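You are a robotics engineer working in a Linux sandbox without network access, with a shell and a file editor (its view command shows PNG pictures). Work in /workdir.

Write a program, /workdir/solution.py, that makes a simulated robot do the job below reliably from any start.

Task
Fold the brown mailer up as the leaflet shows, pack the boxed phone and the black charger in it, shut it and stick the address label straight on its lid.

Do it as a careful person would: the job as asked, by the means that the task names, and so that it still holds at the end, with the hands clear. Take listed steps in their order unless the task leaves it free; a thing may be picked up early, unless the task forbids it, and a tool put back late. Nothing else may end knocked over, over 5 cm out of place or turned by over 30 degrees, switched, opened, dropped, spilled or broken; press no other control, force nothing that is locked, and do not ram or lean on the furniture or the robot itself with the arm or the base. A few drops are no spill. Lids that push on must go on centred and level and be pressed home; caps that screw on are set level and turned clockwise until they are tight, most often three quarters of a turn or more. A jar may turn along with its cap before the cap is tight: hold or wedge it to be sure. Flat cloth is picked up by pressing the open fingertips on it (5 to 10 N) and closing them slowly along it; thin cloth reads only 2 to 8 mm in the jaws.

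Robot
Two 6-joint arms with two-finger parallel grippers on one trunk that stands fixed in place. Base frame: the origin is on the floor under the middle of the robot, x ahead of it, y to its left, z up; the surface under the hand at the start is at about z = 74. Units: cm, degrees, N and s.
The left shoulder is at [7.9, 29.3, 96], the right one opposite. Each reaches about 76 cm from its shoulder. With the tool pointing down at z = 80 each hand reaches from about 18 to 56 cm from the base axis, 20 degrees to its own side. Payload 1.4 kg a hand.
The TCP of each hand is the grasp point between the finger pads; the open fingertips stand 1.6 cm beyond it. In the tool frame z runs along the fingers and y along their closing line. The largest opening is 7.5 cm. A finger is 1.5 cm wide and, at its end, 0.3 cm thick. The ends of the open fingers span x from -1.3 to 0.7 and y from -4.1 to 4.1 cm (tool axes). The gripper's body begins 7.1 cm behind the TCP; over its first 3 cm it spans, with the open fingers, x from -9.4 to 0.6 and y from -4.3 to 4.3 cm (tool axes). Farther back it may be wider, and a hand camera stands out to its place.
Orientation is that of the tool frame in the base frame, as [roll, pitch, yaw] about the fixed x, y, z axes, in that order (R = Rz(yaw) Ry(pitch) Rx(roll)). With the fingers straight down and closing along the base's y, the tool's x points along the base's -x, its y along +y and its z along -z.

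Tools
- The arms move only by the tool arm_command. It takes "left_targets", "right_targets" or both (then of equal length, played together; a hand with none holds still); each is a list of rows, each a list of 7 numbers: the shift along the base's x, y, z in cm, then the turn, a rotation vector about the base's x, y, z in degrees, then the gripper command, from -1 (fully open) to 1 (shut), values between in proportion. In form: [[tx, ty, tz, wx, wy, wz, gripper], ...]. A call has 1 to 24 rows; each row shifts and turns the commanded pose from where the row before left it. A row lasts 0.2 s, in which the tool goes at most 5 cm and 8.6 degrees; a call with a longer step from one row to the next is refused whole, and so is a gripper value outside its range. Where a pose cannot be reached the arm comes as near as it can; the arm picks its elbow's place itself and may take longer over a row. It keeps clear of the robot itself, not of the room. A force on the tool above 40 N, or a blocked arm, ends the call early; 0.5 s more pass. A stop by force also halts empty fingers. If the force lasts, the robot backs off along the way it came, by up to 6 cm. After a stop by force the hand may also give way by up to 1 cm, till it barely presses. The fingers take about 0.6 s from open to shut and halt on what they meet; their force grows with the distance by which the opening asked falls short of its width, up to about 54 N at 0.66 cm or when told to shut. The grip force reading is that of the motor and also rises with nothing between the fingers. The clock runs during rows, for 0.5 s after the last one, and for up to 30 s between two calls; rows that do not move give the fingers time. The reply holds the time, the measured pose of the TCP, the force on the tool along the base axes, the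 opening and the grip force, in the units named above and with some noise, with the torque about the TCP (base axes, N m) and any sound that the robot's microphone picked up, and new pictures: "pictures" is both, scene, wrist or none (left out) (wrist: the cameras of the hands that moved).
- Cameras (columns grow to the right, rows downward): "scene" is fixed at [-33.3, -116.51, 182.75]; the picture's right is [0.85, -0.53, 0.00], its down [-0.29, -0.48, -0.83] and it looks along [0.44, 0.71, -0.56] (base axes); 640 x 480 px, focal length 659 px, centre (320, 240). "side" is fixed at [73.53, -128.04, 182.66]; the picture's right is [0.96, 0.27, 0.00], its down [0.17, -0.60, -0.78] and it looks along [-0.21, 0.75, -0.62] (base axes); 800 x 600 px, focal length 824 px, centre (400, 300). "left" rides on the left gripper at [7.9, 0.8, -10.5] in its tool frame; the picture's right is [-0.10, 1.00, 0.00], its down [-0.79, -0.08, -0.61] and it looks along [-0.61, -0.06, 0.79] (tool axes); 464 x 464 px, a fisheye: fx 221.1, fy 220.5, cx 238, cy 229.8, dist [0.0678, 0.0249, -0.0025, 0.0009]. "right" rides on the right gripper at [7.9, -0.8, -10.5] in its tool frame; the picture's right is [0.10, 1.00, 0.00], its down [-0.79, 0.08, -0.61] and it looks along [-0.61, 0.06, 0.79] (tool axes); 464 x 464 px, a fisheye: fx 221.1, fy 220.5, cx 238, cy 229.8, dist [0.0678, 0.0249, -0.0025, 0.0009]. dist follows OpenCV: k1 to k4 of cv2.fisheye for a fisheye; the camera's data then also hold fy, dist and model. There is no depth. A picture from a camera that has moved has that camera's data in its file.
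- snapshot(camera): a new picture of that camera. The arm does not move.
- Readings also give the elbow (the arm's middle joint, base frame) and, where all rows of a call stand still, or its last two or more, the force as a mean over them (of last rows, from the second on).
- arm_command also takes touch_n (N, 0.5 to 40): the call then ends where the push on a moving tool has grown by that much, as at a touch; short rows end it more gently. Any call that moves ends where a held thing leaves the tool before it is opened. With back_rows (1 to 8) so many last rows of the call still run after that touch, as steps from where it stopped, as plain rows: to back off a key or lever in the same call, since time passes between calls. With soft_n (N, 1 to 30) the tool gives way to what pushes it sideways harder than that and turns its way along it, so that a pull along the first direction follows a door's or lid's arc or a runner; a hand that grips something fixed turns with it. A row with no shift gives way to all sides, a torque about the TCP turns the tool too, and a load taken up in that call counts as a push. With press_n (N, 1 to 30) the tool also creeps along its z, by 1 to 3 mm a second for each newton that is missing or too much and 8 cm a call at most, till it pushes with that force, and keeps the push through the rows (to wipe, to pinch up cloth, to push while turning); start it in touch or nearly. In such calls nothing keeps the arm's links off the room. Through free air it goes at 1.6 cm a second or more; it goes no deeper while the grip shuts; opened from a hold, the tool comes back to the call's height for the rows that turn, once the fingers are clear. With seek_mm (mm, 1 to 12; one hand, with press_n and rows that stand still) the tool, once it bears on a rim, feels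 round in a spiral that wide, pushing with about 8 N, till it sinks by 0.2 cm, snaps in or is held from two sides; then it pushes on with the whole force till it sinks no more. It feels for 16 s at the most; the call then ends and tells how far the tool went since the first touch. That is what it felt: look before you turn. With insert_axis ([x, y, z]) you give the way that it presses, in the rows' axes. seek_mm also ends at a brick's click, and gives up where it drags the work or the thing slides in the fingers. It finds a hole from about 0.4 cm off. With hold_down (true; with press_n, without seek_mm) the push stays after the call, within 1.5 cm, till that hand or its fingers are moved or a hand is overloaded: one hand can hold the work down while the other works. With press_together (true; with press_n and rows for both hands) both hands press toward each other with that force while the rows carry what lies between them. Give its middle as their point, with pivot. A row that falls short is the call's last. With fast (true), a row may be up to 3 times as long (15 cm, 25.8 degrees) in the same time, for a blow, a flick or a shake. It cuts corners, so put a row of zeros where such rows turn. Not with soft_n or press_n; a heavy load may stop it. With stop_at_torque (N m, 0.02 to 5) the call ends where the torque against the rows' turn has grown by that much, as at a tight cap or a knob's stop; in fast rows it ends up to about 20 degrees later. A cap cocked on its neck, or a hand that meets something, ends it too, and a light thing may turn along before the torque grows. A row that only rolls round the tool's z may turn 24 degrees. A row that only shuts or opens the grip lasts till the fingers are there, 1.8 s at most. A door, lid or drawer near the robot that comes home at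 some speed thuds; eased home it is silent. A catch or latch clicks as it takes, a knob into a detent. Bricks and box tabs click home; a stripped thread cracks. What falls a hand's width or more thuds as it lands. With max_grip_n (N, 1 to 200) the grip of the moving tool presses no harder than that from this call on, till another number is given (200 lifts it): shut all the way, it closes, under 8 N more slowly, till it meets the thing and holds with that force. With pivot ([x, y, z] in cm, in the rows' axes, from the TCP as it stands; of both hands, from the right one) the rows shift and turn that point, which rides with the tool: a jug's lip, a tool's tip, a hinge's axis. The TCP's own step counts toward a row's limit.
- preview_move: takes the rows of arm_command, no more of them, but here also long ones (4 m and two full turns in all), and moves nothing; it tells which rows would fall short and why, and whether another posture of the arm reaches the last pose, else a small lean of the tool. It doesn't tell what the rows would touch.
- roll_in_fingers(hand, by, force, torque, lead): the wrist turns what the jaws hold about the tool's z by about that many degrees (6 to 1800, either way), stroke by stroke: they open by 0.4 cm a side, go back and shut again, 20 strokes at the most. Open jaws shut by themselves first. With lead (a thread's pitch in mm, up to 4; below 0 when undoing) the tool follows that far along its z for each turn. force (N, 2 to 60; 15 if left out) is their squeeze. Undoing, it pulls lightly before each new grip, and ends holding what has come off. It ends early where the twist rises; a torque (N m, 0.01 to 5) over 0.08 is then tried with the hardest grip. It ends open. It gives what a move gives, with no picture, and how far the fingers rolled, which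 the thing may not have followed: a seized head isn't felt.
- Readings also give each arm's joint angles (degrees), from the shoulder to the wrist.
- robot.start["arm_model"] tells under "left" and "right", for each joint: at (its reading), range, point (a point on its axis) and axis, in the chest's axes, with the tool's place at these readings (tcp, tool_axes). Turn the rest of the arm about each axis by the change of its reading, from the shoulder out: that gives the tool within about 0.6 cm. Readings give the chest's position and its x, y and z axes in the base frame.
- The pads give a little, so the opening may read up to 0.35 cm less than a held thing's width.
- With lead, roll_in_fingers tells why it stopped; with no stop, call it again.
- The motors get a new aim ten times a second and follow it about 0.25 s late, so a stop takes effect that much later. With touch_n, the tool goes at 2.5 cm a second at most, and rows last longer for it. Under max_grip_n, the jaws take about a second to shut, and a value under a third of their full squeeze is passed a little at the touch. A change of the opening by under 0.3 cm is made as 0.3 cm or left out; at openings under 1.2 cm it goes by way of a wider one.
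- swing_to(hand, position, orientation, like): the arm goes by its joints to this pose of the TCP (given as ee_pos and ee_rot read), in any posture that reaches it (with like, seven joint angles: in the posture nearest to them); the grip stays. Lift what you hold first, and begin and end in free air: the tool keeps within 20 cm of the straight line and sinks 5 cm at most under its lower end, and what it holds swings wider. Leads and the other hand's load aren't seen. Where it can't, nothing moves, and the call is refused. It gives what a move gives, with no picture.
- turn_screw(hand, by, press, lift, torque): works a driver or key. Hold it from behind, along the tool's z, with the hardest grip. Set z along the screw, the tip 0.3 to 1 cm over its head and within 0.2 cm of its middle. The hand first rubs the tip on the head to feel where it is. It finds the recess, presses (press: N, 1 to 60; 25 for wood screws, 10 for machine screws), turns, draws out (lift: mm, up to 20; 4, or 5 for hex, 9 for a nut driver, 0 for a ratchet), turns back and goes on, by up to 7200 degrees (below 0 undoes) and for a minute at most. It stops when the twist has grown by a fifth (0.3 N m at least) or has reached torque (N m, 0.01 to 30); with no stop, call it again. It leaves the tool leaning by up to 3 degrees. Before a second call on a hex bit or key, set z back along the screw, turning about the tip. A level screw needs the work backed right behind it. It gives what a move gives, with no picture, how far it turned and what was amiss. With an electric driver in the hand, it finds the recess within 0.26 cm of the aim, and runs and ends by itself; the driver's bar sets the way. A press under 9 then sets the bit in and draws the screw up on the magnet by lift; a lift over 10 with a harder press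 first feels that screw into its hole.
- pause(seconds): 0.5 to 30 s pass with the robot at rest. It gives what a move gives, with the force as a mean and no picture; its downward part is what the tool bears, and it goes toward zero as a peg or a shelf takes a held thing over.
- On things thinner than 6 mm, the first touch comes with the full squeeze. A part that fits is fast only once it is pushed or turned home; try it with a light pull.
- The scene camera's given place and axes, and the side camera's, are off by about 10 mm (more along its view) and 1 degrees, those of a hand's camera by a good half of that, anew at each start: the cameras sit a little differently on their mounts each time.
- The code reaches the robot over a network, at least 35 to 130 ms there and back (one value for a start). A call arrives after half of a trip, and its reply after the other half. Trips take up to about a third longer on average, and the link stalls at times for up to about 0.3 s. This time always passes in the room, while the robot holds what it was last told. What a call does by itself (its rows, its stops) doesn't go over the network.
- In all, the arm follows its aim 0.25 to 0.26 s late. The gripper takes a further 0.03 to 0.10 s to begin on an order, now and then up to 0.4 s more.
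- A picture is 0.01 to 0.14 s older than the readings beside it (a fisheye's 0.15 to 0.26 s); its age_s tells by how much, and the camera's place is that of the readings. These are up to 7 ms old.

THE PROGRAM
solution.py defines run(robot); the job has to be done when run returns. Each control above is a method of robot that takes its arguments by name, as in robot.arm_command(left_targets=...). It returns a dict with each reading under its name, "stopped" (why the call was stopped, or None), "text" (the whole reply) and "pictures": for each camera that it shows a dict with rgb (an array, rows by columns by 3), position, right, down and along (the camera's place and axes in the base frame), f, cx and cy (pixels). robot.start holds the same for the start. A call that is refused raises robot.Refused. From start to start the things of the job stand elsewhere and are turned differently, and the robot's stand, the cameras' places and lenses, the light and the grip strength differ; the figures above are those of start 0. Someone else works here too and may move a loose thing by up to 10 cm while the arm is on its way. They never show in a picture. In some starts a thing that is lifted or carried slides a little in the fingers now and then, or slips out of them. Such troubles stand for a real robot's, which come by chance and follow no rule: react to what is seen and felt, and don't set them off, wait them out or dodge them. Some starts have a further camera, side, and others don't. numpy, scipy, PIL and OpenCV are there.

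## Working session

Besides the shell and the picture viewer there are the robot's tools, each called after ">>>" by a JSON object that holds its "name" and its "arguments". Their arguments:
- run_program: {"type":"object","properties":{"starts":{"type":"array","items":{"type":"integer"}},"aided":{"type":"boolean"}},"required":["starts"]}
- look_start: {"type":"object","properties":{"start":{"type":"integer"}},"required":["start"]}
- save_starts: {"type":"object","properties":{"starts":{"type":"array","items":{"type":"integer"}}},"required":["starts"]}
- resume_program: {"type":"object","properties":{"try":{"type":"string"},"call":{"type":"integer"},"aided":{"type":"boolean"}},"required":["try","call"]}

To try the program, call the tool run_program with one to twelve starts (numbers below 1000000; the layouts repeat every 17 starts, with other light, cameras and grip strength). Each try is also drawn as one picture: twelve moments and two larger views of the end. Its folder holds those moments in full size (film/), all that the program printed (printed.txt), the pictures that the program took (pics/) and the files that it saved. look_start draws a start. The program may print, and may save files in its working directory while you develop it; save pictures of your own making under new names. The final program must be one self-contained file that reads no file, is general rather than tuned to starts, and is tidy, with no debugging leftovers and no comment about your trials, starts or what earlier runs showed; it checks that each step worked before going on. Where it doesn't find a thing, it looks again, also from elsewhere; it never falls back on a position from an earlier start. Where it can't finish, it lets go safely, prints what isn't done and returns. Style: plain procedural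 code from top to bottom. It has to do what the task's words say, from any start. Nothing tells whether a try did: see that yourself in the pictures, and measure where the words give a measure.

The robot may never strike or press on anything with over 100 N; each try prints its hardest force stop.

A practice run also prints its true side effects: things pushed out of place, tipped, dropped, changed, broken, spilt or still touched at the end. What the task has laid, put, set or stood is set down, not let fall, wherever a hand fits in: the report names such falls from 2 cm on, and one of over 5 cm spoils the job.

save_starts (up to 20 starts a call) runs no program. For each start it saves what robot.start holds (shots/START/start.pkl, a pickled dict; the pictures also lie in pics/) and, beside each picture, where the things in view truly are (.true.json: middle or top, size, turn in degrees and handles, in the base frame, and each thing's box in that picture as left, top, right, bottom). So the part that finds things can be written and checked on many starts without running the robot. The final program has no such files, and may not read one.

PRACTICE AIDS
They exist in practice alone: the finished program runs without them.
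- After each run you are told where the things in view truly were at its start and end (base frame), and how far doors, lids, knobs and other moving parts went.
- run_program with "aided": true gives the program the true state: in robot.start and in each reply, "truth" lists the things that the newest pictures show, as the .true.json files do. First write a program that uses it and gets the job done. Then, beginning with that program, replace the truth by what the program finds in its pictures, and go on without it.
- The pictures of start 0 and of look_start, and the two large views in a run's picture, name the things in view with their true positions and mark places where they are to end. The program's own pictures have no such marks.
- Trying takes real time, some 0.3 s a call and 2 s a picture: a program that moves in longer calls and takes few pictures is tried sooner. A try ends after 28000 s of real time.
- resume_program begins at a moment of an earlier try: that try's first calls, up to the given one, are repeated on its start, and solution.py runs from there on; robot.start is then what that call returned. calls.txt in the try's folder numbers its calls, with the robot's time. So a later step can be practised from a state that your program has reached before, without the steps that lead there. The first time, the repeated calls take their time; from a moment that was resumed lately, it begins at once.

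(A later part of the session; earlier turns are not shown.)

>>> {"name": "run_program", "arguments": {"starts": [206,208,210,214,217,222,224,226,229,232,233,235]}}

```text
start 206: the program ran to its end; ended at 817 s after 509 calls; force stops 1, the hardest at 40 N; side effects: none; picture: runs/147_start206/film.png
truly, at the start (base frame, cm): brown mailer middle [29.8, 4.7, 74.1], turned -93.0 degrees; boxed phone middle [43.1, -32.0, 74.8], turned 93.0 degrees; brown mailer inside top [30.2, 4.7, 74.3], turned -93.0 degrees; black charger middle [24.7, -30.6, 75.0], turned 38.0 degrees; address label middle [39.6, 27.2, 81.5], turned -55.0 degrees; brown mailer right inner wall middle [28.8, -15.5, 74.1], turned to 0.0 degrees (shut 90.0, open 0.0); brown mailer back wall middle [38.4, 4.3, 74.1], turned to -0.0 degrees (shut 90.0, open 0.0); brown mailer right wall top middle [29.0, -12.0, 74.1], turned to 0.0 degrees (shut 90.0, open 0.0); brown mailer left outer wall middle [30.4, 17.8, 74.1], turned to -0.0 degrees (shut 90.0, open 0.0); brown mailer left back ear middle [38.8, 16.2, 74.1], turned to 0.0 degrees (shut 90.0, open 0.0); brown mailer front wall middle [21.1, 5.1, 74.1], turned to 0.0 degrees (shut 90.0, open 0.0); brown mailer right outer wall middle [29.2, -8.4, 74.1], turned to -0.0 degrees (shut 90.0, open 0.0); brown mailer right back ear middle [37.7, -7.6, 74.1], turned to 0.0 degrees (shut 90.0, open 0.0); brown mailer left wall top middle [30.5, 21.4, 74.1], turned to 0.0 degrees (shut 90.0, open 0.0); brown mailer left front ear middle [21.8, 17.0, 74.1], turned to -0.0 degrees (shut 90.0, open 0.0); brown mailer lid middle [46.9, 3.9, 74.1], turned to -0.0 degrees (shut 90.0, open 0.0)
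truly, at the end (base frame, cm): brown mailer middle [43.5, -2.8, 74.1], turned -130.0 degrees; boxed phone middle [44.1, -3.1, 75.1], turned 50.0 degrees; brown mailer inside top [43.8, -3.1, 74.3], turned -130.0 degrees; black charger middle [44.3, -1.9, 77.0], turned 49.0 degrees; address label middle [42.9, -3.4, 80.6], turned -129.0 degrees; label feeder middle [42.6, 29.3, 77.7], turned -55.0 degrees; brown mailer right wall top middle [37.4, -10.1, 80.7], turned to 81.0 degrees (shut 90.0, open 0.0); brown mailer right back ear middle [39.6, -12.0, 77.2], turned to 89.5 degrees (shut 90.0, open 0.0); brown mailer right outer wall middle [37.2, -10.4, 77.4], turned to 89.6 degrees (shut 90.0, open 0.0); brown mailer right lid wing middle [38.1, -9.5, 78.0], turned to 92.1 degrees (shut 90.0, open 0.0); brown mailer right inner wall middle [37.6, -9.8, 77.6], turned to 98.3 degrees (shut 90.0, open 0.0); brown mailer left front ear middle [47.3, 6.4, 77.3], turned to 89.5 degrees (shut 90.0, open 0.0); brown mailer lid middle [43.5, -2.9, 80.4], turned to 91.4 degrees (shut 90.0, open 0.0); brown mailer left wall top middle [49.6, 4.5, 80.7], turned to 80.9 degrees (shut 90.0, open 0.0); brown mailer back wall middle [47.6, -6.3, 77.4], turned to 91.1 degrees (shut 90.0, open 0.0); brown mailer left outer wall middle [49.8, 4.7, 77.4], turned to 89.6 degrees (shut 90.0, open 0.0)
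truly, parts that move: brown mailer right inner wall turns from 90 (shut) to 0 (open) degrees: 0 at the start, 0 to 108.1 on the way, 98.3 at the end; brown mailer back wall turns from 90 (shut) to 0 (open) degrees: -0 at the start, -0.8 to 91.2 on the way, 91.1 at the end; brown mailer right wall top turns from 90 (shut) to 0 (open) degrees: 0 at the start, 0 to 97.8 on the way, 81 at the end; brown mailer left outer wall turns from 90 (shut) to 0 (open) degrees: -0 at the start, -0.5 to 90.4 on the way, 89.6 at the end; brown mailer left back ear turns from 90 (shut) to 0 (open) degrees: 0 at the start, 0 to 172 on the way, 89.5 at the end; brown mailer front wall turns from 90 (shut) to 0 (open) degrees: 0 at the start, 0 to 160.6 on the way, 89.3 at the end; brown mailer right outer wall turns from 90 (shut) to 0 (open) degrees: -0 at the start, -0.5 to 90.4 on the way, 89.6 at the end; brown mailer right back ear turns from 90 (shut) to 0 (open) degrees: 0 at the start, 0 to 172 on the way, 89.5 at the end
Trouble trying to roll the right side in: stopped in row 11 (left hand): the force on the tool passed its limit at 40 N (the readings are from after the stop); the commanded pose is now the measured one
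The mailer is packed, shut and labelled.

start 208: the program ran to its end; ended at 805 s after 497 calls; force stops 0; side effects: none; picture: runs/147_start208/film.png
truly, at the start (base frame, cm): brown mailer middle [25.9, 9.7, 74.1], turned -110.0 degrees; boxed phone middle [54.1, -16.9, 74.8], turned 173.0 degrees; brown mailer inside top [26.3, 9.6, 74.3], turned -110.0 degrees; black charger middle [34.3, -19.4, 75.0], turned 178.0 degrees; address label middle [46.2, 37.6, 81.5], turned -73.0 degrees; brown mailer left back ear middle [37.9, 18.1, 74.1], turned to 0.0 degrees (shut 90.0, open 0.0); brown mailer left outer wall middle [30.3, 22.1, 74.1], turned to -0.0 degrees (shut 90.0, open 0.0); brown mailer left wall top middle [31.5, 25.4, 74.1], turned to 0.0 degrees (shut 90.0, open 0.0); brown mailer left inner wall middle [32.7, 28.8, 74.1], turned to 0.0 degrees (shut 90.0, open 0.0); brown mailer left lid wing middle [45.8, 14.4, 74.1], turned to 0.0 degrees (shut 90.0, open 0.0); brown mailer left front ear middle [21.9, 23.8, 74.1], turned to -0.0 degrees (shut 90.0, open 0.0); brown mailer right back ear middle [29.9, -4.3, 74.1], turned to 0.0 degrees (shut 90.0, open 0.0); brown mailer back wall middle [34.1, 6.8, 74.1], turned to -0.0 degrees (shut 90.0, open 0.0); brown mailer right wall top middle [20.3, -6.0, 74.1], turned to 0.0 degrees (shut 90.0, open 0.0); brown mailer right outer wall middle [21.5, -2.6, 74.1], turned to -0.0 degrees (shut 90.0, open 0.0); brown mailer right inner wall middle [19.1, -9.3, 74.1], turned to 0.0 degrees (shut 90.0, open 0.0)
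truly, at the end (base frame, cm): brown mailer middle [44.7, 2.3, 74.1], turned -129.0 degrees; boxed phone middle [45.2, 1.6, 75.1], turned -128.0 degrees; brown mailer inside top [45.0, 2.1, 74.3], turned -129.0 degrees; address label middle [43.8, 1.6, 80.6], turned -128.0 degrees; label feeder middle [49.7, 38.7, 77.7], turned -73.0 degrees; brown mailer left front ear middle [48.3, 11.7, 77.3], turned to 89.5 degrees (shut 90.0, open 0.0); brown mailer left wall top middle [50.7, 9.8, 80.7], turned to 81.0 degrees (shut 90.0, open 0.0); key mat middle [36.9, -54.5, 78.7], turned -90.0 degrees; brown mailer right wall top middle [38.8, -5.1, 80.7], turned to 81.4 degrees (shut 90.0, open 0.0); front cover middle [39.8, -54.5, 78.2], turned -90.0 degrees; inner frame middle [39.8, -54.5, 78.1], turned -90.0 degrees; brown mailer left outer wall middle [50.9, 10.0, 77.4], turned to 89.6 degrees (shut 90.0, open 0.0); brown mailer left lid wing middle [50.2, 8.9, 78.0], turned to 92.7 degrees (shut 90.0, open 0.0); brown mailer left inner wall middle [50.5, 9.5, 77.6], turned to 98.3 degrees (shut 90.0, open 0.0); brown mailer right back ear middle [41.1, -6.9, 77.2], turned to 89.5 degrees (shut 90.0, open 0.0); phone body middle [39.8, -54.5, 77.4], turned -90.0 degrees
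truly, parts that move: brown mailer left back ear turns from 90 (shut) to 0 (open) degrees: 0 at the start, 0 to 172 on the way, 89.5 at the end; brown mailer left outer wall turns from 90 (shut) to 0 (open) degrees: -0 at the start, -0.1 to 90.4 on the way, 89.6 at the end; brown mailer left wall top turns from 90 (shut) to 0 (open) degrees: 0 at the start, 0 to 99.3 on the way, 81 at the end; brown mailer left inner wall turns from 90 (shut) to 0 (open) degrees: 0 at the start, 0 to 104.9 on the way, 98.3 at the end; brown mailer left lid wing turns from 90 (shut) to 0 (open) degrees: 0 at the start, 0 to 172 on the way, 92.7 at the end; brown mailer left front ear turns from 90 (shut) to 0 (open) degrees: -0 at the start, -75.6 to 172 on the way, 89.5 at the end; brown mailer right back ear turns from 90 (shut) to 0 (open) degrees: 0 at the start, 0 to 172 on the way, 89.5 at the end; brown mailer back wall turns from 90 (shut) to 0 (open) degrees: -0 at the start, -0.1 to 91.2 on the way, 91.1 at the end
The mailer is packed, shut and labelled.

start 210: the program ran to its end; ended at 836 s after 475 calls; force stops 0; side effects: none; picture: runs/147_start210/film.png
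truly, at the start (base frame, cm): brown mailer middle [24.9, -1.6, 74.1], turned -82.0 degrees; boxed phone middle [51.1, -33.2, 74.8], turned -70.0 degrees; brown mailer inside top [25.3, -1.6, 74.3], turned -82.0 degrees; black charger middle [33.5, -37.3, 75.0], turned -143.0 degrees; address label middle [44.1, 31.4, 81.5], turned -76.0 degrees; brown mailer left outer wall middle [23.0, 11.3, 74.1], turned to -0.0 degrees (shut 90.0, open 0.0); brown mailer left back ear middle [31.6, 11.4, 74.1], turned to 0.0 degrees (shut 90.0, open 0.0); brown mailer back wall middle [33.5, -0.4, 74.1], turned to -0.0 degrees (shut 90.0, open 0.0); brown mailer left wall top middle [22.5, 14.9, 74.1], turned to 0.0 degrees (shut 90.0, open 0.0); brown mailer right inner wall middle [27.8, -21.6, 74.1], turned to 0.0 degrees (shut 90.0, open 0.0); brown mailer left front ear middle [14.8, 8.9, 74.1], turned to -0.0 degrees (shut 90.0, open 0.0); brown mailer left inner wall middle [22.0, 18.4, 74.1], turned to 0.0 degrees (shut 90.0, open 0.0); brown mailer front wall middle [16.4, -2.8, 74.1], turned to -0.0 degrees (shut 90.0, open 0.0); brown mailer left lid wing middle [40.3, 11.8, 74.1], turned to 0.0 degrees (shut 90.0, open 0.0); brown mailer lid middle [41.9, 0.8, 74.1], turned to -0.0 degrees (shut 90.0, open 0.0); brown mailer right wall top middle [27.3, -18.1, 74.1], turned to 0.0 degrees (shut 90.0, open 0.0)
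truly, at the end (base frame, cm): brown mailer middle [44.8, 2.3, 74.1], turned -128.0 degrees; boxed phone middle [45.6, 2.0, 75.1], turned 52.0 degrees; brown mailer inside top [45.1, 2.1, 74.3], turned -128.0 degrees; black charger middle [44.4, 1.7, 77.0], turned -130.0 degrees; address label middle [44.0, 1.6, 80.6], turned -127.0 degrees; label feeder middle [47.8, 32.3, 77.7], turned -76.0 degrees; brown mailer left wall top middle [50.7, 9.8, 80.7], turned to 80.8 degrees (shut 90.0, open 0.0); brown mailer right wall top middle [38.8, -5.2, 80.7], turned to 80.2 degrees (shut 90.0, open 0.0); brown mailer right back ear middle [41.2, -7.0, 77.2], turned to 89.5 degrees (shut 90.0, open 0.0); brown mailer left outer wall middle [50.9, 10.0, 77.4], turned to 89.6 degrees (shut 90.0, open 0.0); brown mailer left lid wing middle [50.3, 9.0, 78.0], turned to 91.0 degrees (shut 90.0, open 0.0); brown mailer left inner wall middle [50.4, 9.5, 77.6], turned to 98.5 degrees (shut 90.0, open 0.0); brown mailer front wall middle [40.5, 5.7, 77.4], turned to 89.3 degrees (shut 90.0, open 0.0); brown mailer tuck flap middle [40.7, 5.5, 77.3], turned to 88.2 degrees (shut 90.0, open 0.0); brown mailer right outer wall middle [38.6, -5.4, 77.4], turned to 89.7 degrees (shut 90.0, open 0.0); brown mailer right inner wall middle [39.1, -4.9, 77.6], turned to 99.1 degrees (shut 90.0, open 0.0)
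truly, parts that move: brown mailer left outer wall turns from 90 (shut) to 0 (open) degrees: -0 at the start, -0.1 to 90.4 on the way, 89.6 at the end; brown mailer left back ear turns from 90 (shut) to 0 (open) degrees: 0 at the start, 0 to 172 on the way, 89.5 at the end; brown mailer back wall turns from 90 (shut) to 0 (open) degrees: -0 at the start, -0.2 to 91.2 on the way, 91.1 at the end; brown mailer left wall top turns from 90 (shut) to 0 (open) degrees: 0 at the start, 0 to 98.5 on the way, 80.8 at the end; brown mailer right inner wall turns from 90 (shut) to 0 (open) degrees: 0 at the start, 0 to 110.1 on the way, 99.1 at the end; brown mailer left front ear turns from 90 (shut) to 0 (open) degrees: -0 at the start, -76.1 to 172.1 on the way, 89.5 at the end; brown mailer left inner wall turns from 90 (shut) to 0 (open) degrees: 0 at the start, 0 to 111.4 on the way, 98.5 at the end; brown mailer front wall turns from 90 (shut) to 0 (open) degrees: -0 at the start, -0 to 160.7 on the way, 89.3 at the end
The mailer is packed, shut and labelled.

start 214: the program ran to its end; ended at 841 s after 466 calls; force stops 0; side effects: none; picture: runs/147_start214/film.png
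truly, at the start (base frame, cm): brown mailer middle [28.7, -14.6, 74.1], turned -85.0 degrees; boxed phone middle [58.6, -31.7, 74.8], turned -114.0 degrees; brown mailer inside top [29.1, -14.6, 74.3], turned -85.0 degrees; black charger middle [46.9, -36.6, 75.0], turned 20.0 degrees; address label middle [31.9, 34.0, 81.5], turned -59.0 degrees; brown mailer left inner wall middle [27.1, 5.6, 74.1], turned to 0.0 degrees (shut 90.0, open 0.0); brown mailer left wall top middle [27.4, 2.0, 74.1], turned to 0.0 degrees (shut 90.0, open 0.0); brown mailer left outer wall middle [27.7, -1.5, 74.1], turned to -0.0 degrees (shut 90.0, open 0.0); brown mailer left back ear middle [36.3, -2.1, 74.1], turned to 0.0 degrees (shut 90.0, open 0.0); brown mailer left front ear middle [19.3, -3.4, 74.1], turned to -0.0 degrees (shut 90.0, open 0.0); brown mailer right outer wall middle [29.8, -27.7, 74.1], turned to -0.0 degrees (shut 90.0, open 0.0); brown mailer right wall top middle [30.1, -31.2, 74.1], turned to 0.0 degrees (shut 90.0, open 0.0); brown mailer right back ear middle [38.2, -25.8, 74.1], turned to 0.0 degrees (shut 90.0, open 0.0); brown mailer right inner wall middle [30.4, -34.7, 74.1], turned to 0.0 degrees (shut 90.0, open 0.0); brown mailer right front ear middle [21.2, -27.1, 74.1], turned to -0.0 degrees (shut 90.0, open 0.0); brown mailer left lid wing middle [44.9, -2.2, 74.1], turned to 0.0 degrees (shut 90.0, open 0.0)
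truly, at the end (base frame, cm): brown mailer middle [45.4, 1.4, 74.1], turned -137.0 degrees; boxed phone middle [46.2, 0.9, 75.1], turned -135.0 degrees; brown mailer inside top [45.7, 1.1, 74.3], turned -137.0 degrees; black charger middle [46.2, 1.6, 77.0], turned 42.0 degrees; address label middle [44.7, 0.7, 80.6], turned -136.0 degrees; label feeder middle [35.1, 35.9, 77.7], turned -59.0 degrees; brown mailer left front ear middle [50.3, 10.1, 77.3], turned to 89.5 degrees (shut 90.0, open 0.0); brown mailer left wall top middle [52.4, 7.9, 80.7], turned to 80.4 degrees (shut 90.0, open 0.0); brown mailer front wall middle [41.7, 5.3, 77.4], turned to 89.3 degrees (shut 90.0, open 0.0); brown mailer right wall top middle [38.5, -5.2, 80.7], turned to 81.8 degrees (shut 90.0, open 0.0); brown mailer tuck flap middle [41.9, 5.1, 77.3], turned to 88.2 degrees (shut 90.0, open 0.0); brown mailer right back ear middle [40.6, -7.3, 77.2], turned to 89.5 degrees (shut 90.0, open 0.0); brown mailer left lid wing middle [51.8, 7.2, 78.0], turned to 92.2 degrees (shut 90.0, open 0.0); brown mailer left outer wall middle [52.6, 8.1, 77.4], turned to 89.6 degrees (shut 90.0, open 0.0); brown mailer left inner wall middle [52.1, 7.6, 77.6], turned to 98.9 degrees (shut 90.0, open 0.0); brown mailer right outer wall middle [38.3, -5.4, 77.4], turned to 89.6 degrees (shut 90.0, open 0.0)
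truly, parts that move: brown mailer left inner wall turns from 90 (shut) to 0 (open) degrees: 0 at the start, 0 to 108.2 on the way, 98.9 at the end; brown mailer left wall top turns from 90 (shut) to 0 (open) degrees: 0 at the start, 0 to 99.1 on the way, 80.4 at the end; brown mailer left outer wall turns from 90 (shut) to 0 (open) degrees: -0 at the start, -0 to 90.4 on the way, 89.6 at the end; brown mailer left back ear turns from 90 (shut) to 0 (open) degrees: 0 at the start, 0 to 172 on the way, 89.5 at the end; brown mailer left front ear turns from 90 (shut) to 0 (open) degrees: -0 at the start, -38.5 to 172 on the way, 89.5 at the end; brown mailer right outer wall turns from 90 (shut) to 0 (open) degrees: -0 at the start, -0.8 to 90.4 on the way, 89.6 at the end; brown mailer right wall top turns from 90 (shut) to 0 (open) degrees: 0 at the start, 0 to 96.8 on the way, 81.8 at the end; brown mailer right back ear turns from 90 (shut) to 0 (open) degrees: 0 at the start, 0 to 172 on the way, 89.5 at the end
The mailer is packed, shut and labelled.

start 217: the program ran to its end; ended at 820 s after 467 calls; force stops 0; side effects: none; picture: runs/147_start217/film.png
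truly, at the start (base frame, cm): brown mailer middle [29.6, -7.1, 74.1], turned -85.0 degrees; boxed phone middle [49.1, -35.3, 74.8], turned -171.0 degrees; brown mailer inside top [30.0, -7.1, 74.3], turned -85.0 degrees; black charger middle [31.2, -38.1, 75.0], turned 99.0 degrees; address label middle [50.2, 29.7, 81.5], turned -76.0 degrees; brown mailer left outer wall middle [28.4, 5.9, 74.1], turned to -0.0 degrees (shut 90.0, open 0.0); brown mailer left wall top middle [28.1, 9.5, 74.1], turned to 0.0 degrees (shut 90.0, open 0.0); brown mailer left inner wall middle [27.8, 13.0, 74.1], turned to 0.0 degrees (shut 90.0, open 0.0); brown mailer right inner wall middle [31.5, -27.2, 74.1], turned to 0.0 degrees (shut 90.0, open 0.0); brown mailer left front ear middle [20.1, 3.9, 74.1], turned to -0.0 degrees (shut 90.0, open 0.0); brown mailer right wall top middle [31.2, -23.7, 74.1], turned to 0.0 degrees (shut 90.0, open 0.0); brown mailer left back ear middle [37.0, 5.5, 74.1], turned to 0.0 degrees (shut 90.0, open 0.0); brown mailer right outer wall middle [30.9, -20.2, 74.1], turned to -0.0 degrees (shut 90.0, open 0.0); brown mailer right back ear middle [39.2, -18.1, 74.1], turned to 0.0 degrees (shut 90.0, open 0.0); brown mailer front wall middle [21.1, -7.9, 74.1], turned to -0.0 degrees (shut 90.0, open 0.0); brown mailer back wall middle [38.3, -6.3, 74.1], turned to -0.0 degrees (shut 90.0, open 0.0)
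truly, at the end (base frame, cm): brown mailer middle [44.8, 1.0, 74.1], turned -128.0 degrees; brown mailer inside top [45.1, 0.8, 74.3], turned -128.0 degrees; address label middle [44.2, 0.3, 80.6], turned -127.0 degrees; label feeder middle [53.8, 30.7, 77.7], turned -76.0 degrees; brown mailer right wall top middle [38.9, -6.5, 80.7], turned to 81.4 degrees (shut 90.0, open 0.0); brown mailer right back ear middle [41.2, -8.3, 77.2], turned to 89.5 degrees (shut 90.0, open 0.0); brown mailer right outer wall middle [38.7, -6.7, 77.4], turned to 89.6 degrees (shut 90.0, open 0.0); brown mailer left front ear middle [48.3, 10.4, 77.3], turned to 89.5 degrees (shut 90.0, open 0.0); brown mailer right inner wall middle [39.1, -6.2, 77.6], turned to 97.9 degrees (shut 90.0, open 0.0); brown mailer right lid wing middle [39.6, -5.8, 78.0], turned to 91.8 degrees (shut 90.0, open 0.0); brown mailer left wall top middle [50.7, 8.5, 80.7], turned to 80.8 degrees (shut 90.0, open 0.0); brown mailer right front ear middle [36.5, -4.6, 77.3], turned to 89.5 degrees (shut 90.0, open 0.0); brown mailer left outer wall middle [50.9, 8.8, 77.4], turned to 89.6 degrees (shut 90.0, open 0.0); brown mailer left inner wall middle [50.4, 8.2, 77.6], turned to 98.5 degrees (shut 90.0, open 0.0); brown mailer left lid wing middle [50.2, 7.7, 78.0], turned to 92.5 degrees (shut 90.0, open 0.0); brown mailer front wall middle [40.5, 4.4, 77.4], turned to 89.3 degrees (shut 90.0, open 0.0)
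truly, parts that move: brown mailer left outer wall turns from 90 (shut) to 0 (open) degrees: -0 at the start, -0.4 to 90.4 on the way, 89.6 at the end; brown mailer left wall top turns from 90 (shut) to 0 (open) degrees: 0 at the start, 0 to 98.7 on the way, 80.8 at the end; brown mailer left inner wall turns from 90 (shut) to 0 (open) degrees: 0 at the start, 0 to 108.4 on the way, 98.5 at the end; brown mailer right inner wall turns from 90 (shut) to 0 (open) degrees: 0 at the start, 0 to 107.8 on the way, 97.9 at the end; brown mailer left front ear turns from 90 (shut) to 0 (open) degrees: -0 at the start, -75.4 to 172.1 on the way, 89.5 at the end; brown mailer right wall top turns from 90 (shut) to 0 (open) degrees: 0 at the start, 0 to 97.7 on the way, 81.4 at the end; brown mailer left back ear turns from 90 (shut) to 0 (open) degrees: 0 at the start, 0 to 172 on the way, 89.5 at the end; brown mailer right outer wall turns from 90 (shut) to 0 (open) degrees: -0 at the start, -0.1 to 90.4 on the way, 89.6 at the end
The mailer is packed, shut and labelled.

start 222: the program ran to its end; ended at 923 s after 498 calls; force stops 0; side effects: none; picture: runs/147_start222/film.png
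truly, at the start (base frame, cm): brown mailer middle [42.8, -1.6, 74.1], turned -113.0 degrees; boxed phone middle [70.6, -26.2, 74.8], turned -13.0 degrees; brown mailer inside top [43.2, -1.8, 74.3], turned -113.0 degrees; black charger middle [51.1, -29.2, 75.0], turned -120.0 degrees; address label middle [57.8, 30.5, 81.5], turned -52.0 degrees; brown mailer front wall middle [34.9, 1.8, 74.1], turned to 0.0 degrees (shut 90.0, open 0.0); brown mailer left front ear middle [39.7, 12.7, 74.1], turned to -0.0 degrees (shut 90.0, open 0.0); brown mailer left outer wall middle [48.0, 10.4, 74.1], turned to -0.0 degrees (shut 90.0, open 0.0); brown mailer left wall top middle [49.4, 13.7, 74.1], turned to 0.0 degrees (shut 90.0, open 0.0); brown mailer right front ear middle [30.3, -9.2, 74.1], turned to -0.0 degrees (shut 90.0, open 0.0); brown mailer left inner wall middle [50.8, 16.9, 74.1], turned to 0.0 degrees (shut 90.0, open 0.0); brown mailer left back ear middle [55.4, 5.9, 74.1], turned to 0.0 degrees (shut 90.0, open 0.0); brown mailer back wall middle [50.8, -5.1, 74.1], turned to -0.0 degrees (shut 90.0, open 0.0); brown mailer right outer wall middle [37.7, -13.7, 74.1], turned to -0.0 degrees (shut 90.0, open 0.0); brown mailer right wall top middle [36.2, -17.0, 74.1], turned to 0.0 degrees (shut 90.0, open 0.0); brown mailer right back ear middle [46.0, -15.9, 74.1], turned to 0.0 degrees (shut 90.0, open 0.0)
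truly, at the end (base frame, cm): brown mailer middle [44.7, 1.5, 74.1], turned -130.0 degrees; boxed phone middle [45.5, 1.6, 75.1], turned 50.0 degrees; brown mailer inside top [45.0, 1.2, 74.3], turned -130.0 degrees; black charger middle [44.1, 0.8, 77.0], turned -131.0 degrees; address label middle [44.2, 0.9, 80.6], turned -129.0 degrees; brown mailer left front ear middle [48.5, 10.7, 77.3], turned to 89.5 degrees (shut 90.0, open 0.0); brown mailer left wall top middle [50.8, 8.8, 80.7], turned to 80.3 degrees (shut 90.0, open 0.0); label feeder middle [60.7, 32.7, 77.7], turned -52.0 degrees; brown mailer right wall top middle [38.6, -5.8, 80.7], turned to 81.6 degrees (shut 90.0, open 0.0); brown mailer right back ear middle [40.9, -7.7, 77.2], turned to 89.5 degrees (shut 90.0, open 0.0); brown mailer left outer wall middle [51.0, 9.1, 77.4], turned to 89.7 degrees (shut 90.0, open 0.0); brown mailer left lid wing middle [50.3, 8.0, 78.0], turned to 92.7 degrees (shut 90.0, open 0.0); brown mailer left inner wall middle [50.6, 8.5, 77.6], turned to 99.0 degrees (shut 90.0, open 0.0); brown mailer front wall middle [40.5, 5.0, 77.4], turned to 89.4 degrees (shut 90.0, open 0.0); brown mailer tuck flap middle [40.8, 4.8, 77.3], turned to 88.1 degrees (shut 90.0, open 0.0); brown mailer right outer wall middle [38.4, -6.1, 77.4], turned to 89.6 degrees (shut 90.0, open 0.0)
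truly, parts that move: brown mailer front wall turns from 90 (shut) to 0 (open) degrees: 0 at the start, 0 to 160.1 on the way, 89.4 at the end; brown mailer left front ear turns from 90 (shut) to 0 (open) degrees: -0 at the start, -74.1 to 172.1 on the way, 89.5 at the end; brown mailer left outer wall turns from 90 (shut) to 0 (open) degrees: -0 at the start, -0.1 to 90.4 on the way, 89.7 at the end; brown mailer left wall top turns from 90 (shut) to 0 (open) degrees: 0 at the start, 0 to 98.9 on the way, 80.3 at the end; brown mailer right front ear turns from 90 (shut) to 0 (open) degrees: -0 at the start, -74.1 to 172.1 on the way, 89.5 at the end; brown mailer left inner wall turns from 90 (shut) to 0 (open) degrees: 0 at the start, 0 to 109.9 on the way, 99 at the end; brown mailer left back ear turns from 90 (shut) to 0 (open) degrees: 0 at the start, 0 to 172 on the way, 89.5 at the end; brown mailer back wall turns from 90 (shut) to 0 (open) degrees: -0 at the start, -0.1 to 91.2 on the way, 91 at the end
The mailer is packed, shut and labelled.

start 224: the program ran to its end; ended at 862 s after 496 calls; force stops 0; side effects: none; picture: runs/147_start224/film.png
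truly, at the start (base frame, cm): brown mailer middle [29.4, 2.7, 74.1], turned -102.0 degrees; boxed phone middle [33.7, -42.2, 75.0], turned -68.0 degrees; brown mailer inside top [29.8, 2.6, 74.3], turned -102.0 degrees; black charger middle [33.6, -27.9, 75.0], turned 81.0 degrees; address label middle [50.4, 32.7, 81.5], turned -66.0 degrees; brown mailer front wall middle [21.0, 4.5, 74.1], turned to 0.0 degrees (shut 90.0, open 0.0); brown mailer left front ear middle [23.5, 16.1, 74.1], turned to -0.0 degrees (shut 90.0, open 0.0); brown mailer left outer wall middle [32.1, 15.5, 74.1], turned to -0.0 degrees (shut 90.0, open 0.0); brown mailer right wall top middle [25.9, -13.6, 74.1], turned to 0.0 degrees (shut 90.0, open 0.0); brown mailer right outer wall middle [26.7, -10.1, 74.1], turned to -0.0 degrees (shut 90.0, open 0.0); brown mailer right inner wall middle [25.2, -17.0, 74.1], turned to 0.0 degrees (shut 90.0, open 0.0); brown mailer back wall middle [37.9, 0.9, 74.1], turned to -0.0 degrees (shut 90.0, open 0.0); brown mailer right back ear middle [35.2, -10.7, 74.1], turned to 0.0 degrees (shut 90.0, open 0.0); brown mailer left wall top middle [32.9, 19.0, 74.1], turned to 0.0 degrees (shut 90.0, open 0.0); brown mailer left back ear middle [40.2, 12.6, 74.1], turned to 0.0 degrees (shut 90.0, open 0.0); brown mailer right front ear middle [18.6, -7.1, 74.1], turned to -0.0 degrees (shut 90.0, open 0.0)
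truly, at the end (base frame, cm): brown mailer middle [43.0, 2.1, 74.1], turned -130.0 degrees; boxed phone middle [43.5, 1.5, 75.1], turned 50.0 degrees; brown mailer inside top [43.3, 1.9, 74.3], turned -130.0 degrees; black charger middle [43.4, 2.4, 77.0], turned 48.0 degrees; address label middle [42.6, 1.4, 80.6], turned -129.0 degrees; label feeder middle [53.8, 34.2, 77.7], turned -66.0 degrees; brown mailer left front ear middle [46.8, 11.4, 77.3], turned to 89.5 degrees (shut 90.0, open 0.0); brown mailer left wall top middle [49.1, 9.4, 80.7], turned to 80.6 degrees (shut 90.0, open 0.0); brown mailer right wall top middle [36.9, -5.1, 80.7], turned to 81.8 degrees (shut 90.0, open 0.0); brown mailer right back ear middle [39.2, -7.0, 77.2], turned to 89.5 degrees (shut 90.0, open 0.0); brown mailer front wall middle [38.8, 5.6, 77.4], turned to 89.3 degrees (shut 90.0, open 0.0); brown mailer left outer wall middle [49.3, 9.7, 77.4], turned to 89.6 degrees (shut 90.0, open 0.0); brown mailer left lid wing middle [48.6, 8.7, 78.0], turned to 91.8 degrees (shut 90.0, open 0.0); brown mailer left inner wall middle [48.9, 9.2, 77.6], turned to 98.7 degrees (shut 90.0, open 0.0); brown mailer tuck flap middle [39.1, 5.4, 77.3], turned to 88.1 degrees (shut 90.0, open 0.0); brown mailer right outer wall middle [36.7, -5.4, 77.4], turned to 89.6 degrees (shut 90.0, open 0.0)
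truly, parts that move: brown mailer front wall turns from 90 (shut) to 0 (open) degrees: 0 at the start, 0 to 160.8 on the way, 89.3 at the end; brown mailer left front ear turns from 90 (shut) to 0 (open) degrees: -0 at the start, -76.3 to 172 on the way, 89.5 at the end; brown mailer left outer wall turns from 90 (shut) to 0 (open) degrees: -0 at the start, -0.3 to 90.4 on the way, 89.6 at the end; brown mailer right wall top turns from 90 (shut) to 0 (open) degrees: 0 at the start, 0 to 97.8 on the way, 81.8 at the end; brown mailer right outer wall turns from 90 (shut) to 0 (open) degrees: -0 at the start, -0.6 to 90.4 on the way, 89.6 at the end; brown mailer right inner wall turns from 90 (shut) to 0 (open) degrees: 0 at the start, 0 to 105.7 on the way, 97.5 at the end; brown mailer back wall turns from 90 (shut) to 0 (open) degrees: -0 at the start, -0.2 to 91.2 on the way, 91.1 at the end; brown mailer right back ear turns from 90 (shut) to 0 (open) degrees: 0 at the start, -0.1 to 172 on the way, 89.5 at the end
The mailer is packed, shut and labelled.

start 226: the program ran to its end; ended at 816 s after 481 calls; force stops 0; side effects: none; picture: runs/147_start226/film.png
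truly, at the start (base frame, cm): brown mailer middle [27.6, 0.3, 74.1], turned -62.0 degrees; boxed phone middle [51.7, -22.3, 74.8], turned -48.0 degrees; brown mailer inside top [28.0, 0.5, 74.3], turned -62.0 degrees; black charger middle [30.5, -30.1, 75.0], turned -158.0 degrees; address label middle [37.4, 39.1, 81.5], turned -80.0 degrees; brown mailer right inner wall middle [37.0, -17.6, 74.1], turned to 0.0 degrees (shut 90.0, open 0.0); brown mailer left back ear middle [29.6, 14.7, 74.1], turned to 0.0 degrees (shut 90.0, open 0.0); brown mailer right wall top middle [35.4, -14.5, 74.1], turned to 0.0 degrees (shut 90.0, open 0.0); brown mailer right outer wall middle [33.7, -11.3, 74.1], turned to -0.0 degrees (shut 90.0, open 0.0); brown mailer left lid wing middle [37.6, 18.1, 74.1], turned to 0.0 degrees (shut 90.0, open 0.0); brown mailer back wall middle [35.3, 4.3, 74.1], turned to -0.0 degrees (shut 90.0, open 0.0); brown mailer left outer wall middle [21.5, 11.8, 74.1], turned to -0.0 degrees (shut 90.0, open 0.0); brown mailer right front ear middle [25.6, -14.2, 74.1], turned to -0.0 degrees (shut 90.0, open 0.0); brown mailer left wall top middle [19.8, 15.0, 74.1], turned to 0.0 degrees (shut 90.0, open 0.0); brown mailer lid middle [42.8, 8.3, 74.1], turned to -0.0 degrees (shut 90.0, open 0.0); brown mailer right back ear middle [40.7, -6.3, 74.1], turned to 0.0 degrees (shut 90.0, open 0.0)
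truly, at the end (base frame, cm): brown mailer middle [42.7, 1.8, 74.1], turned -129.0 degrees; boxed phone middle [43.6, 2.0, 75.1], turned 51.0 degrees; brown mailer inside top [43.0, 1.5, 74.3], turned -129.0 degrees; black charger middle [42.4, 1.1, 77.0], turned -129.0 degrees; address label middle [42.0, 1.0, 80.6], turned -127.0 degrees; label feeder middle [41.0, 39.7, 77.7], turned -80.0 degrees; brown mailer left front ear middle [46.3, 11.1, 77.3], turned to 89.5 degrees (shut 90.0, open 0.0); brown mailer left wall top middle [48.7, 9.2, 80.7], turned to 80.2 degrees (shut 90.0, open 0.0); brown mailer right wall top middle [36.6, -5.6, 80.7], turned to 81.2 degrees (shut 90.0, open 0.0); brown mailer left outer wall middle [48.9, 9.4, 77.4], turned to 89.7 degrees (shut 90.0, open 0.0); brown mailer right back ear middle [38.9, -7.4, 77.2], turned to 89.5 degrees (shut 90.0, open 0.0); brown mailer left lid wing middle [48.2, 8.4, 78.0], turned to 92.4 degrees (shut 90.0, open 0.0); brown mailer left inner wall middle [48.4, 8.9, 77.6], turned to 99.1 degrees (shut 90.0, open 0.0); brown mailer front wall middle [38.4, 5.2, 77.4], turned to 89.3 degrees (shut 90.0, open 0.0); brown mailer tuck flap middle [38.7, 5.1, 77.3], turned to 88.1 degrees (shut 90.0, open 0.0); brown mailer right outer wall middle [36.4, -5.8, 77.4], turned to 89.6 degrees (shut 90.0, open 0.0)
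truly, parts that move: brown mailer right inner wall turns from 90 (shut) to 0 (open) degrees: 0 at the start, 0 to 110 on the way, 98.1 at the end; brown mailer left back ear turns from 90 (shut) to 0 (open) degrees: 0 at the start, 0 to 172 on the way, 89.5 at the end; brown mailer right wall top turns from 90 (shut) to 0 (open) degrees: 0 at the start, 0 to 97.6 on the way, 81.2 at the end; brown mailer right outer wall turns from 90 (shut) to 0 (open) degrees: -0 at the start, -0.5 to 90.4 on the way, 89.6 at the end; brown mailer left lid wing turns from 90 (shut) to 0 (open) degrees: 0 at the start, 0 to 172 on the way, 92.4 at the end; brown mailer back wall turns from 90 (shut) to 0 (open) degrees: -0 at the start, -0.1 to 91.2 on the way, 91.1 at the end; brown mailer left outer wall turns from 90 (shut) to 0 (open) degrees: -0 at the start, -0.3 to 90.4 on the way, 89.7 at the end; brown mailer right front ear turns from 90 (shut) to 0 (open) degrees: -0 at the start, -76.3 to 172 on the way, 89.5 at the end
The mailer is packed, shut and labelled.

start 229: the program ran to its end; ended at 867 s after 484 calls; force stops 0; side effects: none; picture: runs/147_start229/film.png
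truly, at the start (base frame, cm): brown mailer middle [47.0, -0.7, 74.1], turned -114.0 degrees; boxed phone middle [48.9, -31.3, 74.8], turned 134.0 degrees; brown mailer inside top [47.4, -0.9, 74.3], turned -114.0 degrees; black charger middle [36.2, -33.8, 75.0], turned -5.0 degrees; address label middle [57.0, 34.0, 81.5], turned -124.0 degrees; brown mailer right inner wall middle [38.6, -19.1, 74.1], turned to 0.0 degrees (shut 90.0, open 0.0); brown mailer right wall top middle [40.1, -15.9, 74.1], turned to 0.0 degrees (shut 90.0, open 0.0); brown mailer right outer wall middle [41.6, -12.7, 74.1], turned to -0.0 degrees (shut 90.0, open 0.0); brown mailer right front ear middle [34.3, -8.0, 74.1], turned to -0.0 degrees (shut 90.0, open 0.0); brown mailer right back ear middle [49.8, -15.1, 74.1], turned to 0.0 degrees (shut 90.0, open 0.0); brown mailer front wall middle [39.1, 2.8, 74.1], turned to 0.0 degrees (shut 90.0, open 0.0); brown mailer left front ear middle [44.1, 13.6, 74.1], turned to -0.0 degrees (shut 90.0, open 0.0); brown mailer right lid wing middle [58.0, -17.9, 74.1], turned to 0.0 degrees (shut 90.0, open 0.0); brown mailer back wall middle [54.9, -4.3, 74.1], turned to -0.0 degrees (shut 90.0, open 0.0); brown mailer left outer wall middle [52.4, 11.2, 74.1], turned to -0.0 degrees (shut 90.0, open 0.0); brown mailer left wall top middle [53.9, 14.5, 74.1], turned to 0.0 degrees (shut 90.0, open 0.0)
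truly, at the end (base frame, cm): brown mailer middle [43.0, 3.4, 74.1], turned -135.0 degrees; boxed phone middle [43.7, 3.2, 75.1], turned -136.0 degrees; brown mailer inside top [43.3, 3.1, 74.3], turned -135.0 degrees; address label middle [42.6, 2.9, 80.6], turned -133.0 degrees; brown mailer left front ear middle [47.6, 12.2, 77.3], turned to 89.5 degrees (shut 90.0, open 0.0); brown mailer left wall top middle [49.8, 10.0, 80.7], turned to 80.8 degrees (shut 90.0, open 0.0); brown mailer front wall middle [39.2, 7.2, 77.4], turned to 89.3 degrees (shut 90.0, open 0.0); brown mailer tuck flap middle [39.4, 7.0, 77.3], turned to 88.2 degrees (shut 90.0, open 0.0); brown mailer right wall top middle [36.2, -3.3, 80.7], turned to 81.3 degrees (shut 90.0, open 0.0); brown mailer right back ear middle [38.3, -5.4, 77.2], turned to 89.5 degrees (shut 90.0, open 0.0); label feeder middle [60.1, 32.0, 77.7], turned -124.0 degrees; brown mailer left lid wing middle [49.2, 9.3, 78.0], turned to 92.8 degrees (shut 90.0, open 0.0); brown mailer left outer wall middle [50.0, 10.3, 77.4], turned to 89.6 degrees (shut 90.0, open 0.0); brown mailer left inner wall middle [49.5, 9.8, 77.6], turned to 98.5 degrees (shut 90.0, open 0.0); brown mailer right outer wall middle [36.0, -3.6, 77.4], turned to 89.6 degrees (shut 90.0, open 0.0); brown mailer right lid wing middle [36.9, -2.8, 78.0], turned to 91.9 degrees (shut 90.0, open 0.0)
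truly, parts that move: brown mailer right inner wall turns from 90 (shut) to 0 (open) degrees: 0 at the start, 0 to 110 on the way, 97.9 at the end; brown mailer right wall top turns from 90 (shut) to 0 (open) degrees: 0 at the start, 0 to 99.2 on the way, 81.3 at the end; brown mailer right outer wall turns from 90 (shut) to 0 (open) degrees: -0 at the start, -0.6 to 90.4 on the way, 89.6 at the end; brown mailer right front ear turns from 90 (shut) to 0 (open) degrees: -0 at the start, -76.2 to 172.1 on the way, 89.5 at the end; brown mailer right back ear turns from 90 (shut) to 0 (open) degrees: 0 at the start, 0 to 172 on the way, 89.5 at the end; brown mailer front wall turns from 90 (shut) to 0 (open) degrees: 0 at the start, 0 to 160.7 on the way, 89.3 at the end; brown mailer left front ear turns from 90 (shut) to 0 (open) degrees: -0 at the start, -76.2 to 172.1 on the way, 89.5 at the end; brown mailer right lid wing turns from 90 (shut) to 0 (open) degrees: 0 at the start, 0 to 172 on the way, 91.9 at the end
The mailer is packed, shut and labelled.

start 232: the program ran to its end; ended at 837 s after 510 calls; force stops 0; side effects: none; picture: runs/147_start232/film.png
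truly, at the start (base frame, cm): brown mailer middle [45.9, 8.8, 74.1], turned -107.0 degrees; boxed phone middle [67.7, -13.9, 74.8], turned -147.0 degrees; brown mailer inside top [46.3, 8.7, 74.3], turned -107.0 degrees; black charger middle [52.8, -20.3, 75.0], turned -20.0 degrees; address label middle [57.2, 43.9, 81.5], turned -72.0 degrees; brown mailer front wall middle [37.7, 11.3, 74.1], turned to 0.0 degrees (shut 90.0, open 0.0); brown mailer left front ear middle [41.2, 22.7, 74.1], turned to -0.0 degrees (shut 90.0, open 0.0); brown mailer right front ear middle [34.3, -0.1, 74.1], turned to -0.0 degrees (shut 90.0, open 0.0); key mat middle [51.9, -54.5, 78.7], turned -90.0 degrees; brown mailer left outer wall middle [49.7, 21.4, 74.1], turned to -0.0 degrees (shut 90.0, open 0.0); front cover middle [54.8, -54.5, 78.2], turned -90.0 degrees; phone body middle [54.8, -54.5, 77.4], turned -90.0 degrees; brown mailer left wall top middle [50.8, 24.8, 74.1], turned to 0.0 degrees (shut 90.0, open 0.0); brown mailer right outer wall middle [42.1, -3.7, 74.1], turned to -0.0 degrees (shut 90.0, open 0.0); brown mailer left inner wall middle [51.8, 28.2, 74.1], turned to 0.0 degrees (shut 90.0, open 0.0); new display middle [57.8, -54.5, 77.9], turned -90.0 degrees
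truly, at the end (base frame, cm): brown mailer middle [44.2, 3.6, 74.1], turned -128.0 degrees; boxed phone middle [44.8, 3.6, 75.1], turned -128.0 degrees; brown mailer inside top [44.5, 3.4, 74.3], turned -128.0 degrees; black charger middle [44.8, 4.3, 77.0], turned 51.0 degrees; address label middle [43.6, 2.9, 80.6], turned -128.0 degrees; brown mailer left front ear middle [47.6, 13.0, 77.3], turned to 89.5 degrees (shut 90.0, open 0.0); brown mailer left wall top middle [50.0, 11.1, 80.7], turned to 80.5 degrees (shut 90.0, open 0.0); brown mailer right wall top middle [38.4, -3.9, 80.7], turned to 81.5 degrees (shut 90.0, open 0.0); brown mailer right back ear middle [40.7, -5.7, 77.2], turned to 89.5 degrees (shut 90.0, open 0.0); brown mailer front wall middle [39.9, 6.9, 77.4], turned to 89.3 degrees (shut 90.0, open 0.0); brown mailer left outer wall middle [50.2, 11.4, 77.4], turned to 89.6 degrees (shut 90.0, open 0.0); brown mailer left lid wing middle [49.6, 10.3, 78.0], turned to 91.9 degrees (shut 90.0, open 0.0); brown mailer left inner wall middle [49.8, 10.8, 77.6], turned to 98.8 degrees (shut 90.0, open 0.0); brown mailer tuck flap middle [40.1, 6.8, 77.3], turned to 88.1 degrees (shut 90.0, open 0.0); brown mailer right outer wall middle [38.2, -4.2, 77.4], turned to 89.6 degrees (shut 90.0, open 0.0); brown mailer right inner wall middle [38.6, -3.6, 77.6], turned to 97.8 degrees (shut 90.0, open 0.0)
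truly, parts that move: brown mailer front wall turns from 90 (shut) to 0 (open) degrees: 0 at the start, 0 to 160.7 on the way, 89.3 at the end; brown mailer left front ear turns from 90 (shut) to 0 (open) degrees: -0 at the start, -76.3 to 172.1 on the way, 89.5 at the end; brown mailer right front ear turns from 90 (shut) to 0 (open) degrees: -0 at the start, -76.3 to 172.1 on the way, 89.5 at the end; brown mailer left outer wall turns from 90 (shut) to 0 (open) degrees: -0 at the start, -0.1 to 90.4 on the way, 89.6 at the end; brown mailer left wall top turns from 90 (shut) to 0 (open) degrees: 0 at the start, 0 to 98.9 on the way, 80.5 at the end; brown mailer right outer wall turns from 90 (shut) to 0 (open) degrees: -0 at the start, -1.2 to 90.4 on the way, 89.6 at the end; brown mailer left inner wall turns from 90 (shut) to 0 (open) degrees: 0 at the start, 0 to 109.9 on the way, 98.8 at the end; brown mailer right inner wall turns from 90 (shut) to 0 (open) degrees: 0 at the start, -0.6 to 111.1 on the way, 97.8 at the end
Trouble trying to roll the left side in: the right hand did not get to its place
The mailer is packed, shut and labelled.

start 233: the program ran to its end; ended at 836 s after 506 calls; force stops 0; side effects: none; picture: runs/147_start233/film.png
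truly, at the start (base frame, cm): brown mailer middle [25.9, 6.7, 74.1], turned -105.0 degrees; boxed phone middle [37.2, -20.5, 74.8], turned 160.0 degrees; brown mailer inside top [26.3, 6.6, 74.3], turned -105.0 degrees; black charger middle [22.2, -23.7, 75.0], turned 88.0 degrees; address label middle [40.1, 47.1, 81.5], turned -98.0 degrees; brown mailer right back ear middle [31.1, -7.0, 74.1], turned to 0.0 degrees (shut 90.0, open 0.0); brown mailer right outer wall middle [22.6, -6.0, 74.1], turned to -0.0 degrees (shut 90.0, open 0.0); brown mailer right wall top middle [21.6, -9.4, 74.1], turned to 0.0 degrees (shut 90.0, open 0.0); brown mailer right inner wall middle [20.7, -12.8, 74.1], turned to 0.0 degrees (shut 90.0, open 0.0); brown mailer right front ear middle [14.6, -2.6, 74.1], turned to -0.0 degrees (shut 90.0, open 0.0); brown mailer right lid wing middle [39.6, -8.4, 74.1], turned to 0.0 degrees (shut 90.0, open 0.0); brown mailer back wall middle [34.3, 4.5, 74.1], turned to -0.0 degrees (shut 90.0, open 0.0); brown mailer left outer wall middle [29.3, 19.4, 74.1], turned to -0.0 degrees (shut 90.0, open 0.0); brown mailer lid middle [42.5, 2.3, 74.1], turned to -0.0 degrees (shut 90.0, open 0.0); brown mailer front wall middle [17.6, 8.9, 74.1], turned to -0.0 degrees (shut 90.0, open 0.0); brown mailer left wall top middle [30.2, 22.8, 74.1], turned to 0.0 degrees (shut 90.0, open 0.0)
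truly, at the end (base frame, cm): brown mailer middle [44.8, 2.7, 74.1], turned -128.0 degrees; boxed phone middle [45.5, 2.9, 75.1], turned -129.0 degrees; brown mailer inside top [45.1, 2.5, 74.3], turned -128.0 degrees; black charger middle [45.3, 3.1, 77.0], turned 49.0 degrees; address label middle [44.2, 2.1, 80.6], turned -128.0 degrees; label feeder middle [43.8, 46.5, 77.7], turned -98.0 degrees; brown mailer left front ear middle [48.3, 12.1, 77.3], turned to 89.5 degrees (shut 90.0, open 0.0); brown mailer left wall top middle [50.7, 10.2, 80.7], turned to 80.6 degrees (shut 90.0, open 0.0); key mat middle [36.9, -54.5, 78.7], turned -90.0 degrees; front cover middle [39.8, -54.5, 78.2], turned -90.0 degrees; inner frame middle [39.7, -54.5, 78.1], turned -90.0 degrees; brown mailer right wall top middle [38.9, -4.7, 80.7], turned to 82.5 degrees (shut 90.0, open 0.0); new display middle [42.8, -54.5, 77.9], turned -90.0 degrees; phone body middle [39.8, -54.5, 77.4], turned -90.0 degrees; brown mailer front wall middle [40.5, 6.1, 77.4], turned to 89.3 degrees (shut 90.0, open 0.0); brown mailer left outer wall middle [50.9, 10.5, 77.4], turned to 89.6 degrees (shut 90.0, open 0.0)
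truly, parts that move: brown mailer right back ear turns from 90 (shut) to 0 (open) degrees: 0 at the start, 0 to 172 on the way, 89.5 at the end; brown mailer right outer wall turns from 90 (shut) to 0 (open) degrees: -0 at the start, -1.2 to 90.4 on the way, 89.6 at the end; brown mailer right wall top turns from 90 (shut) to 0 (open) degrees: 0 at the start, 0 to 99.2 on the way, 82.5 at the end; brown mailer right inner wall turns from 90 (shut) to 0 (open) degrees: 0 at the start, 0 to 104.8 on the way, 96.8 at the end; brown mailer right front ear turns from 90 (shut) to 0 (open) degrees: -0 at the start, -76.5 to 172 on the way, 89.5 at the end; brown mailer right lid wing turns from 90 (shut) to 0 (open) degrees: 0 at the start, 0 to 172 on the way, 92.1 at the end; brown mailer back wall turns from 90 (shut) to 0 (open) degrees: -0 at the start, -0.1 to 91.2 on the way, 91 at the end; brown mailer left outer wall turns from 90 (shut) to 0 (open) degrees: -0 at the start, -0.3 to 90.4 on the way, 89.6 at the end
The mailer is packed, shut and labelled.

start 235: the program ran to its end; ended at 818 s after 505 calls; force stops 0; side effects: none; picture: runs/147_start235/film.png
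truly, at the start (base frame, cm): brown mailer middle [43.2, 16.4, 74.1], turned -66.0 degrees; boxed phone middle [59.5, -8.6, 74.8], turned -133.0 degrees; brown mailer inside top [43.6, 16.5, 74.3], turned -66.0 degrees; black charger middle [43.8, -17.0, 75.0], turned -5.0 degrees; address label middle [36.5, 49.3, 81.5], turned -97.0 degrees; brown mailer right front ear middle [40.3, 2.1, 74.1], turned to -0.0 degrees (shut 90.0, open 0.0); brown mailer front wall middle [35.4, 12.8, 74.1], turned to 0.0 degrees (shut 90.0, open 0.0); brown mailer left front ear middle [30.6, 23.7, 74.1], turned to -0.0 degrees (shut 90.0, open 0.0); brown mailer left outer wall middle [37.8, 28.3, 74.1], turned to -0.0 degrees (shut 90.0, open 0.0); brown mailer left wall top middle [36.4, 31.6, 74.1], turned to 0.0 degrees (shut 90.0, open 0.0); brown mailer left inner wall middle [34.9, 34.8, 74.1], turned to 0.0 degrees (shut 90.0, open 0.0); brown mailer right outer wall middle [48.6, 4.4, 74.1], turned to -0.0 degrees (shut 90.0, open 0.0); brown mailer left back ear middle [46.1, 30.7, 74.1], turned to 0.0 degrees (shut 90.0, open 0.0); brown mailer right wall top middle [50.1, 1.2, 74.1], turned to 0.0 degrees (shut 90.0, open 0.0); brown mailer right inner wall middle [51.5, -2.0, 74.1], turned to 0.0 degrees (shut 90.0, open 0.0); brown mailer back wall middle [51.1, 19.9, 74.1], turned to -0.0 degrees (shut 90.0, open 0.0)
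truly, at the end (base frame, cm): brown mailer middle [44.2, 2.8, 74.1], turned -128.0 degrees; boxed phone middle [44.8, 2.8, 75.1], turned -128.0 degrees; brown mailer inside top [44.5, 2.5, 74.3], turned -128.0 degrees; black charger middle [44.8, 3.5, 77.0], turned 51.0 degrees; address label middle [43.7, 2.0, 80.6], turned -131.0 degrees; label feeder middle [40.2, 48.8, 77.7], turned -97.0 degrees; key mat middle [46.9, -49.5, 78.7], turned -90.0 degrees; brown mailer left front ear middle [47.6, 12.2, 77.3], turned to 89.5 degrees (shut 90.0, open 0.0); inner frame middle [49.7, -49.5, 78.1], turned -90.0 degrees; brown mailer left wall top middle [50.0, 10.3, 80.7], turned to 80.9 degrees (shut 90.0, open 0.0); front cover middle [49.8, -49.5, 78.2], turned -90.0 degrees; phone body middle [49.8, -49.5, 77.4], turned -90.0 degrees; brown mailer right wall top middle [38.3, -4.7, 80.7], turned to 81.1 degrees (shut 90.0, open 0.0); brown mailer left outer wall middle [50.2, 10.6, 77.4], turned to 89.6 degrees (shut 90.0, open 0.0); brown mailer right back ear middle [40.7, -6.5, 77.2], turned to 89.5 degrees (shut 90.0, open 0.0); brown mailer left lid wing middle [49.6, 9.5, 78.0], turned to 91.9 degrees (shut 90.0, open 0.0)
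truly, parts that move: brown mailer right front ear turns from 90 (shut) to 0 (open) degrees: -0 at the start, -76.2 to 172.1 on the way, 89.5 at the end; brown mailer front wall turns from 90 (shut) to 0 (open) degrees: 0 at the start, 0 to 160.7 on the way, 89.3 at the end; brown mailer left front ear turns from 90 (shut) to 0 (open) degrees: -0 at the start, -76.2 to 172.1 on the way, 89.5 at the end; brown mailer left outer wall turns from 90 (shut) to 0 (open) degrees: -0 at the start, -0.2 to 90.4 on the way, 89.6 at the end; brown mailer left wall top turns from 90 (shut) to 0 (open) degrees: 0 at the start, 0 to 99.2 on the way, 80.9 at the end; brown mailer left inner wall turns from 90 (shut) to 0 (open) degrees: 0 at the start, 0 to 111.1 on the way, 98.4 at the end; brown mailer right outer wall turns from 90 (shut) to 0 (open) degrees: -0 at the start, -0.7 to 90.4 on the way, 89.6 at the end; brown mailer left back ear turns from 90 (shut) to 0 (open) degrees: 0 at the start, 0 to 172 on the way, 89.5 at the end
The mailer is packed, shut and labelled.
```

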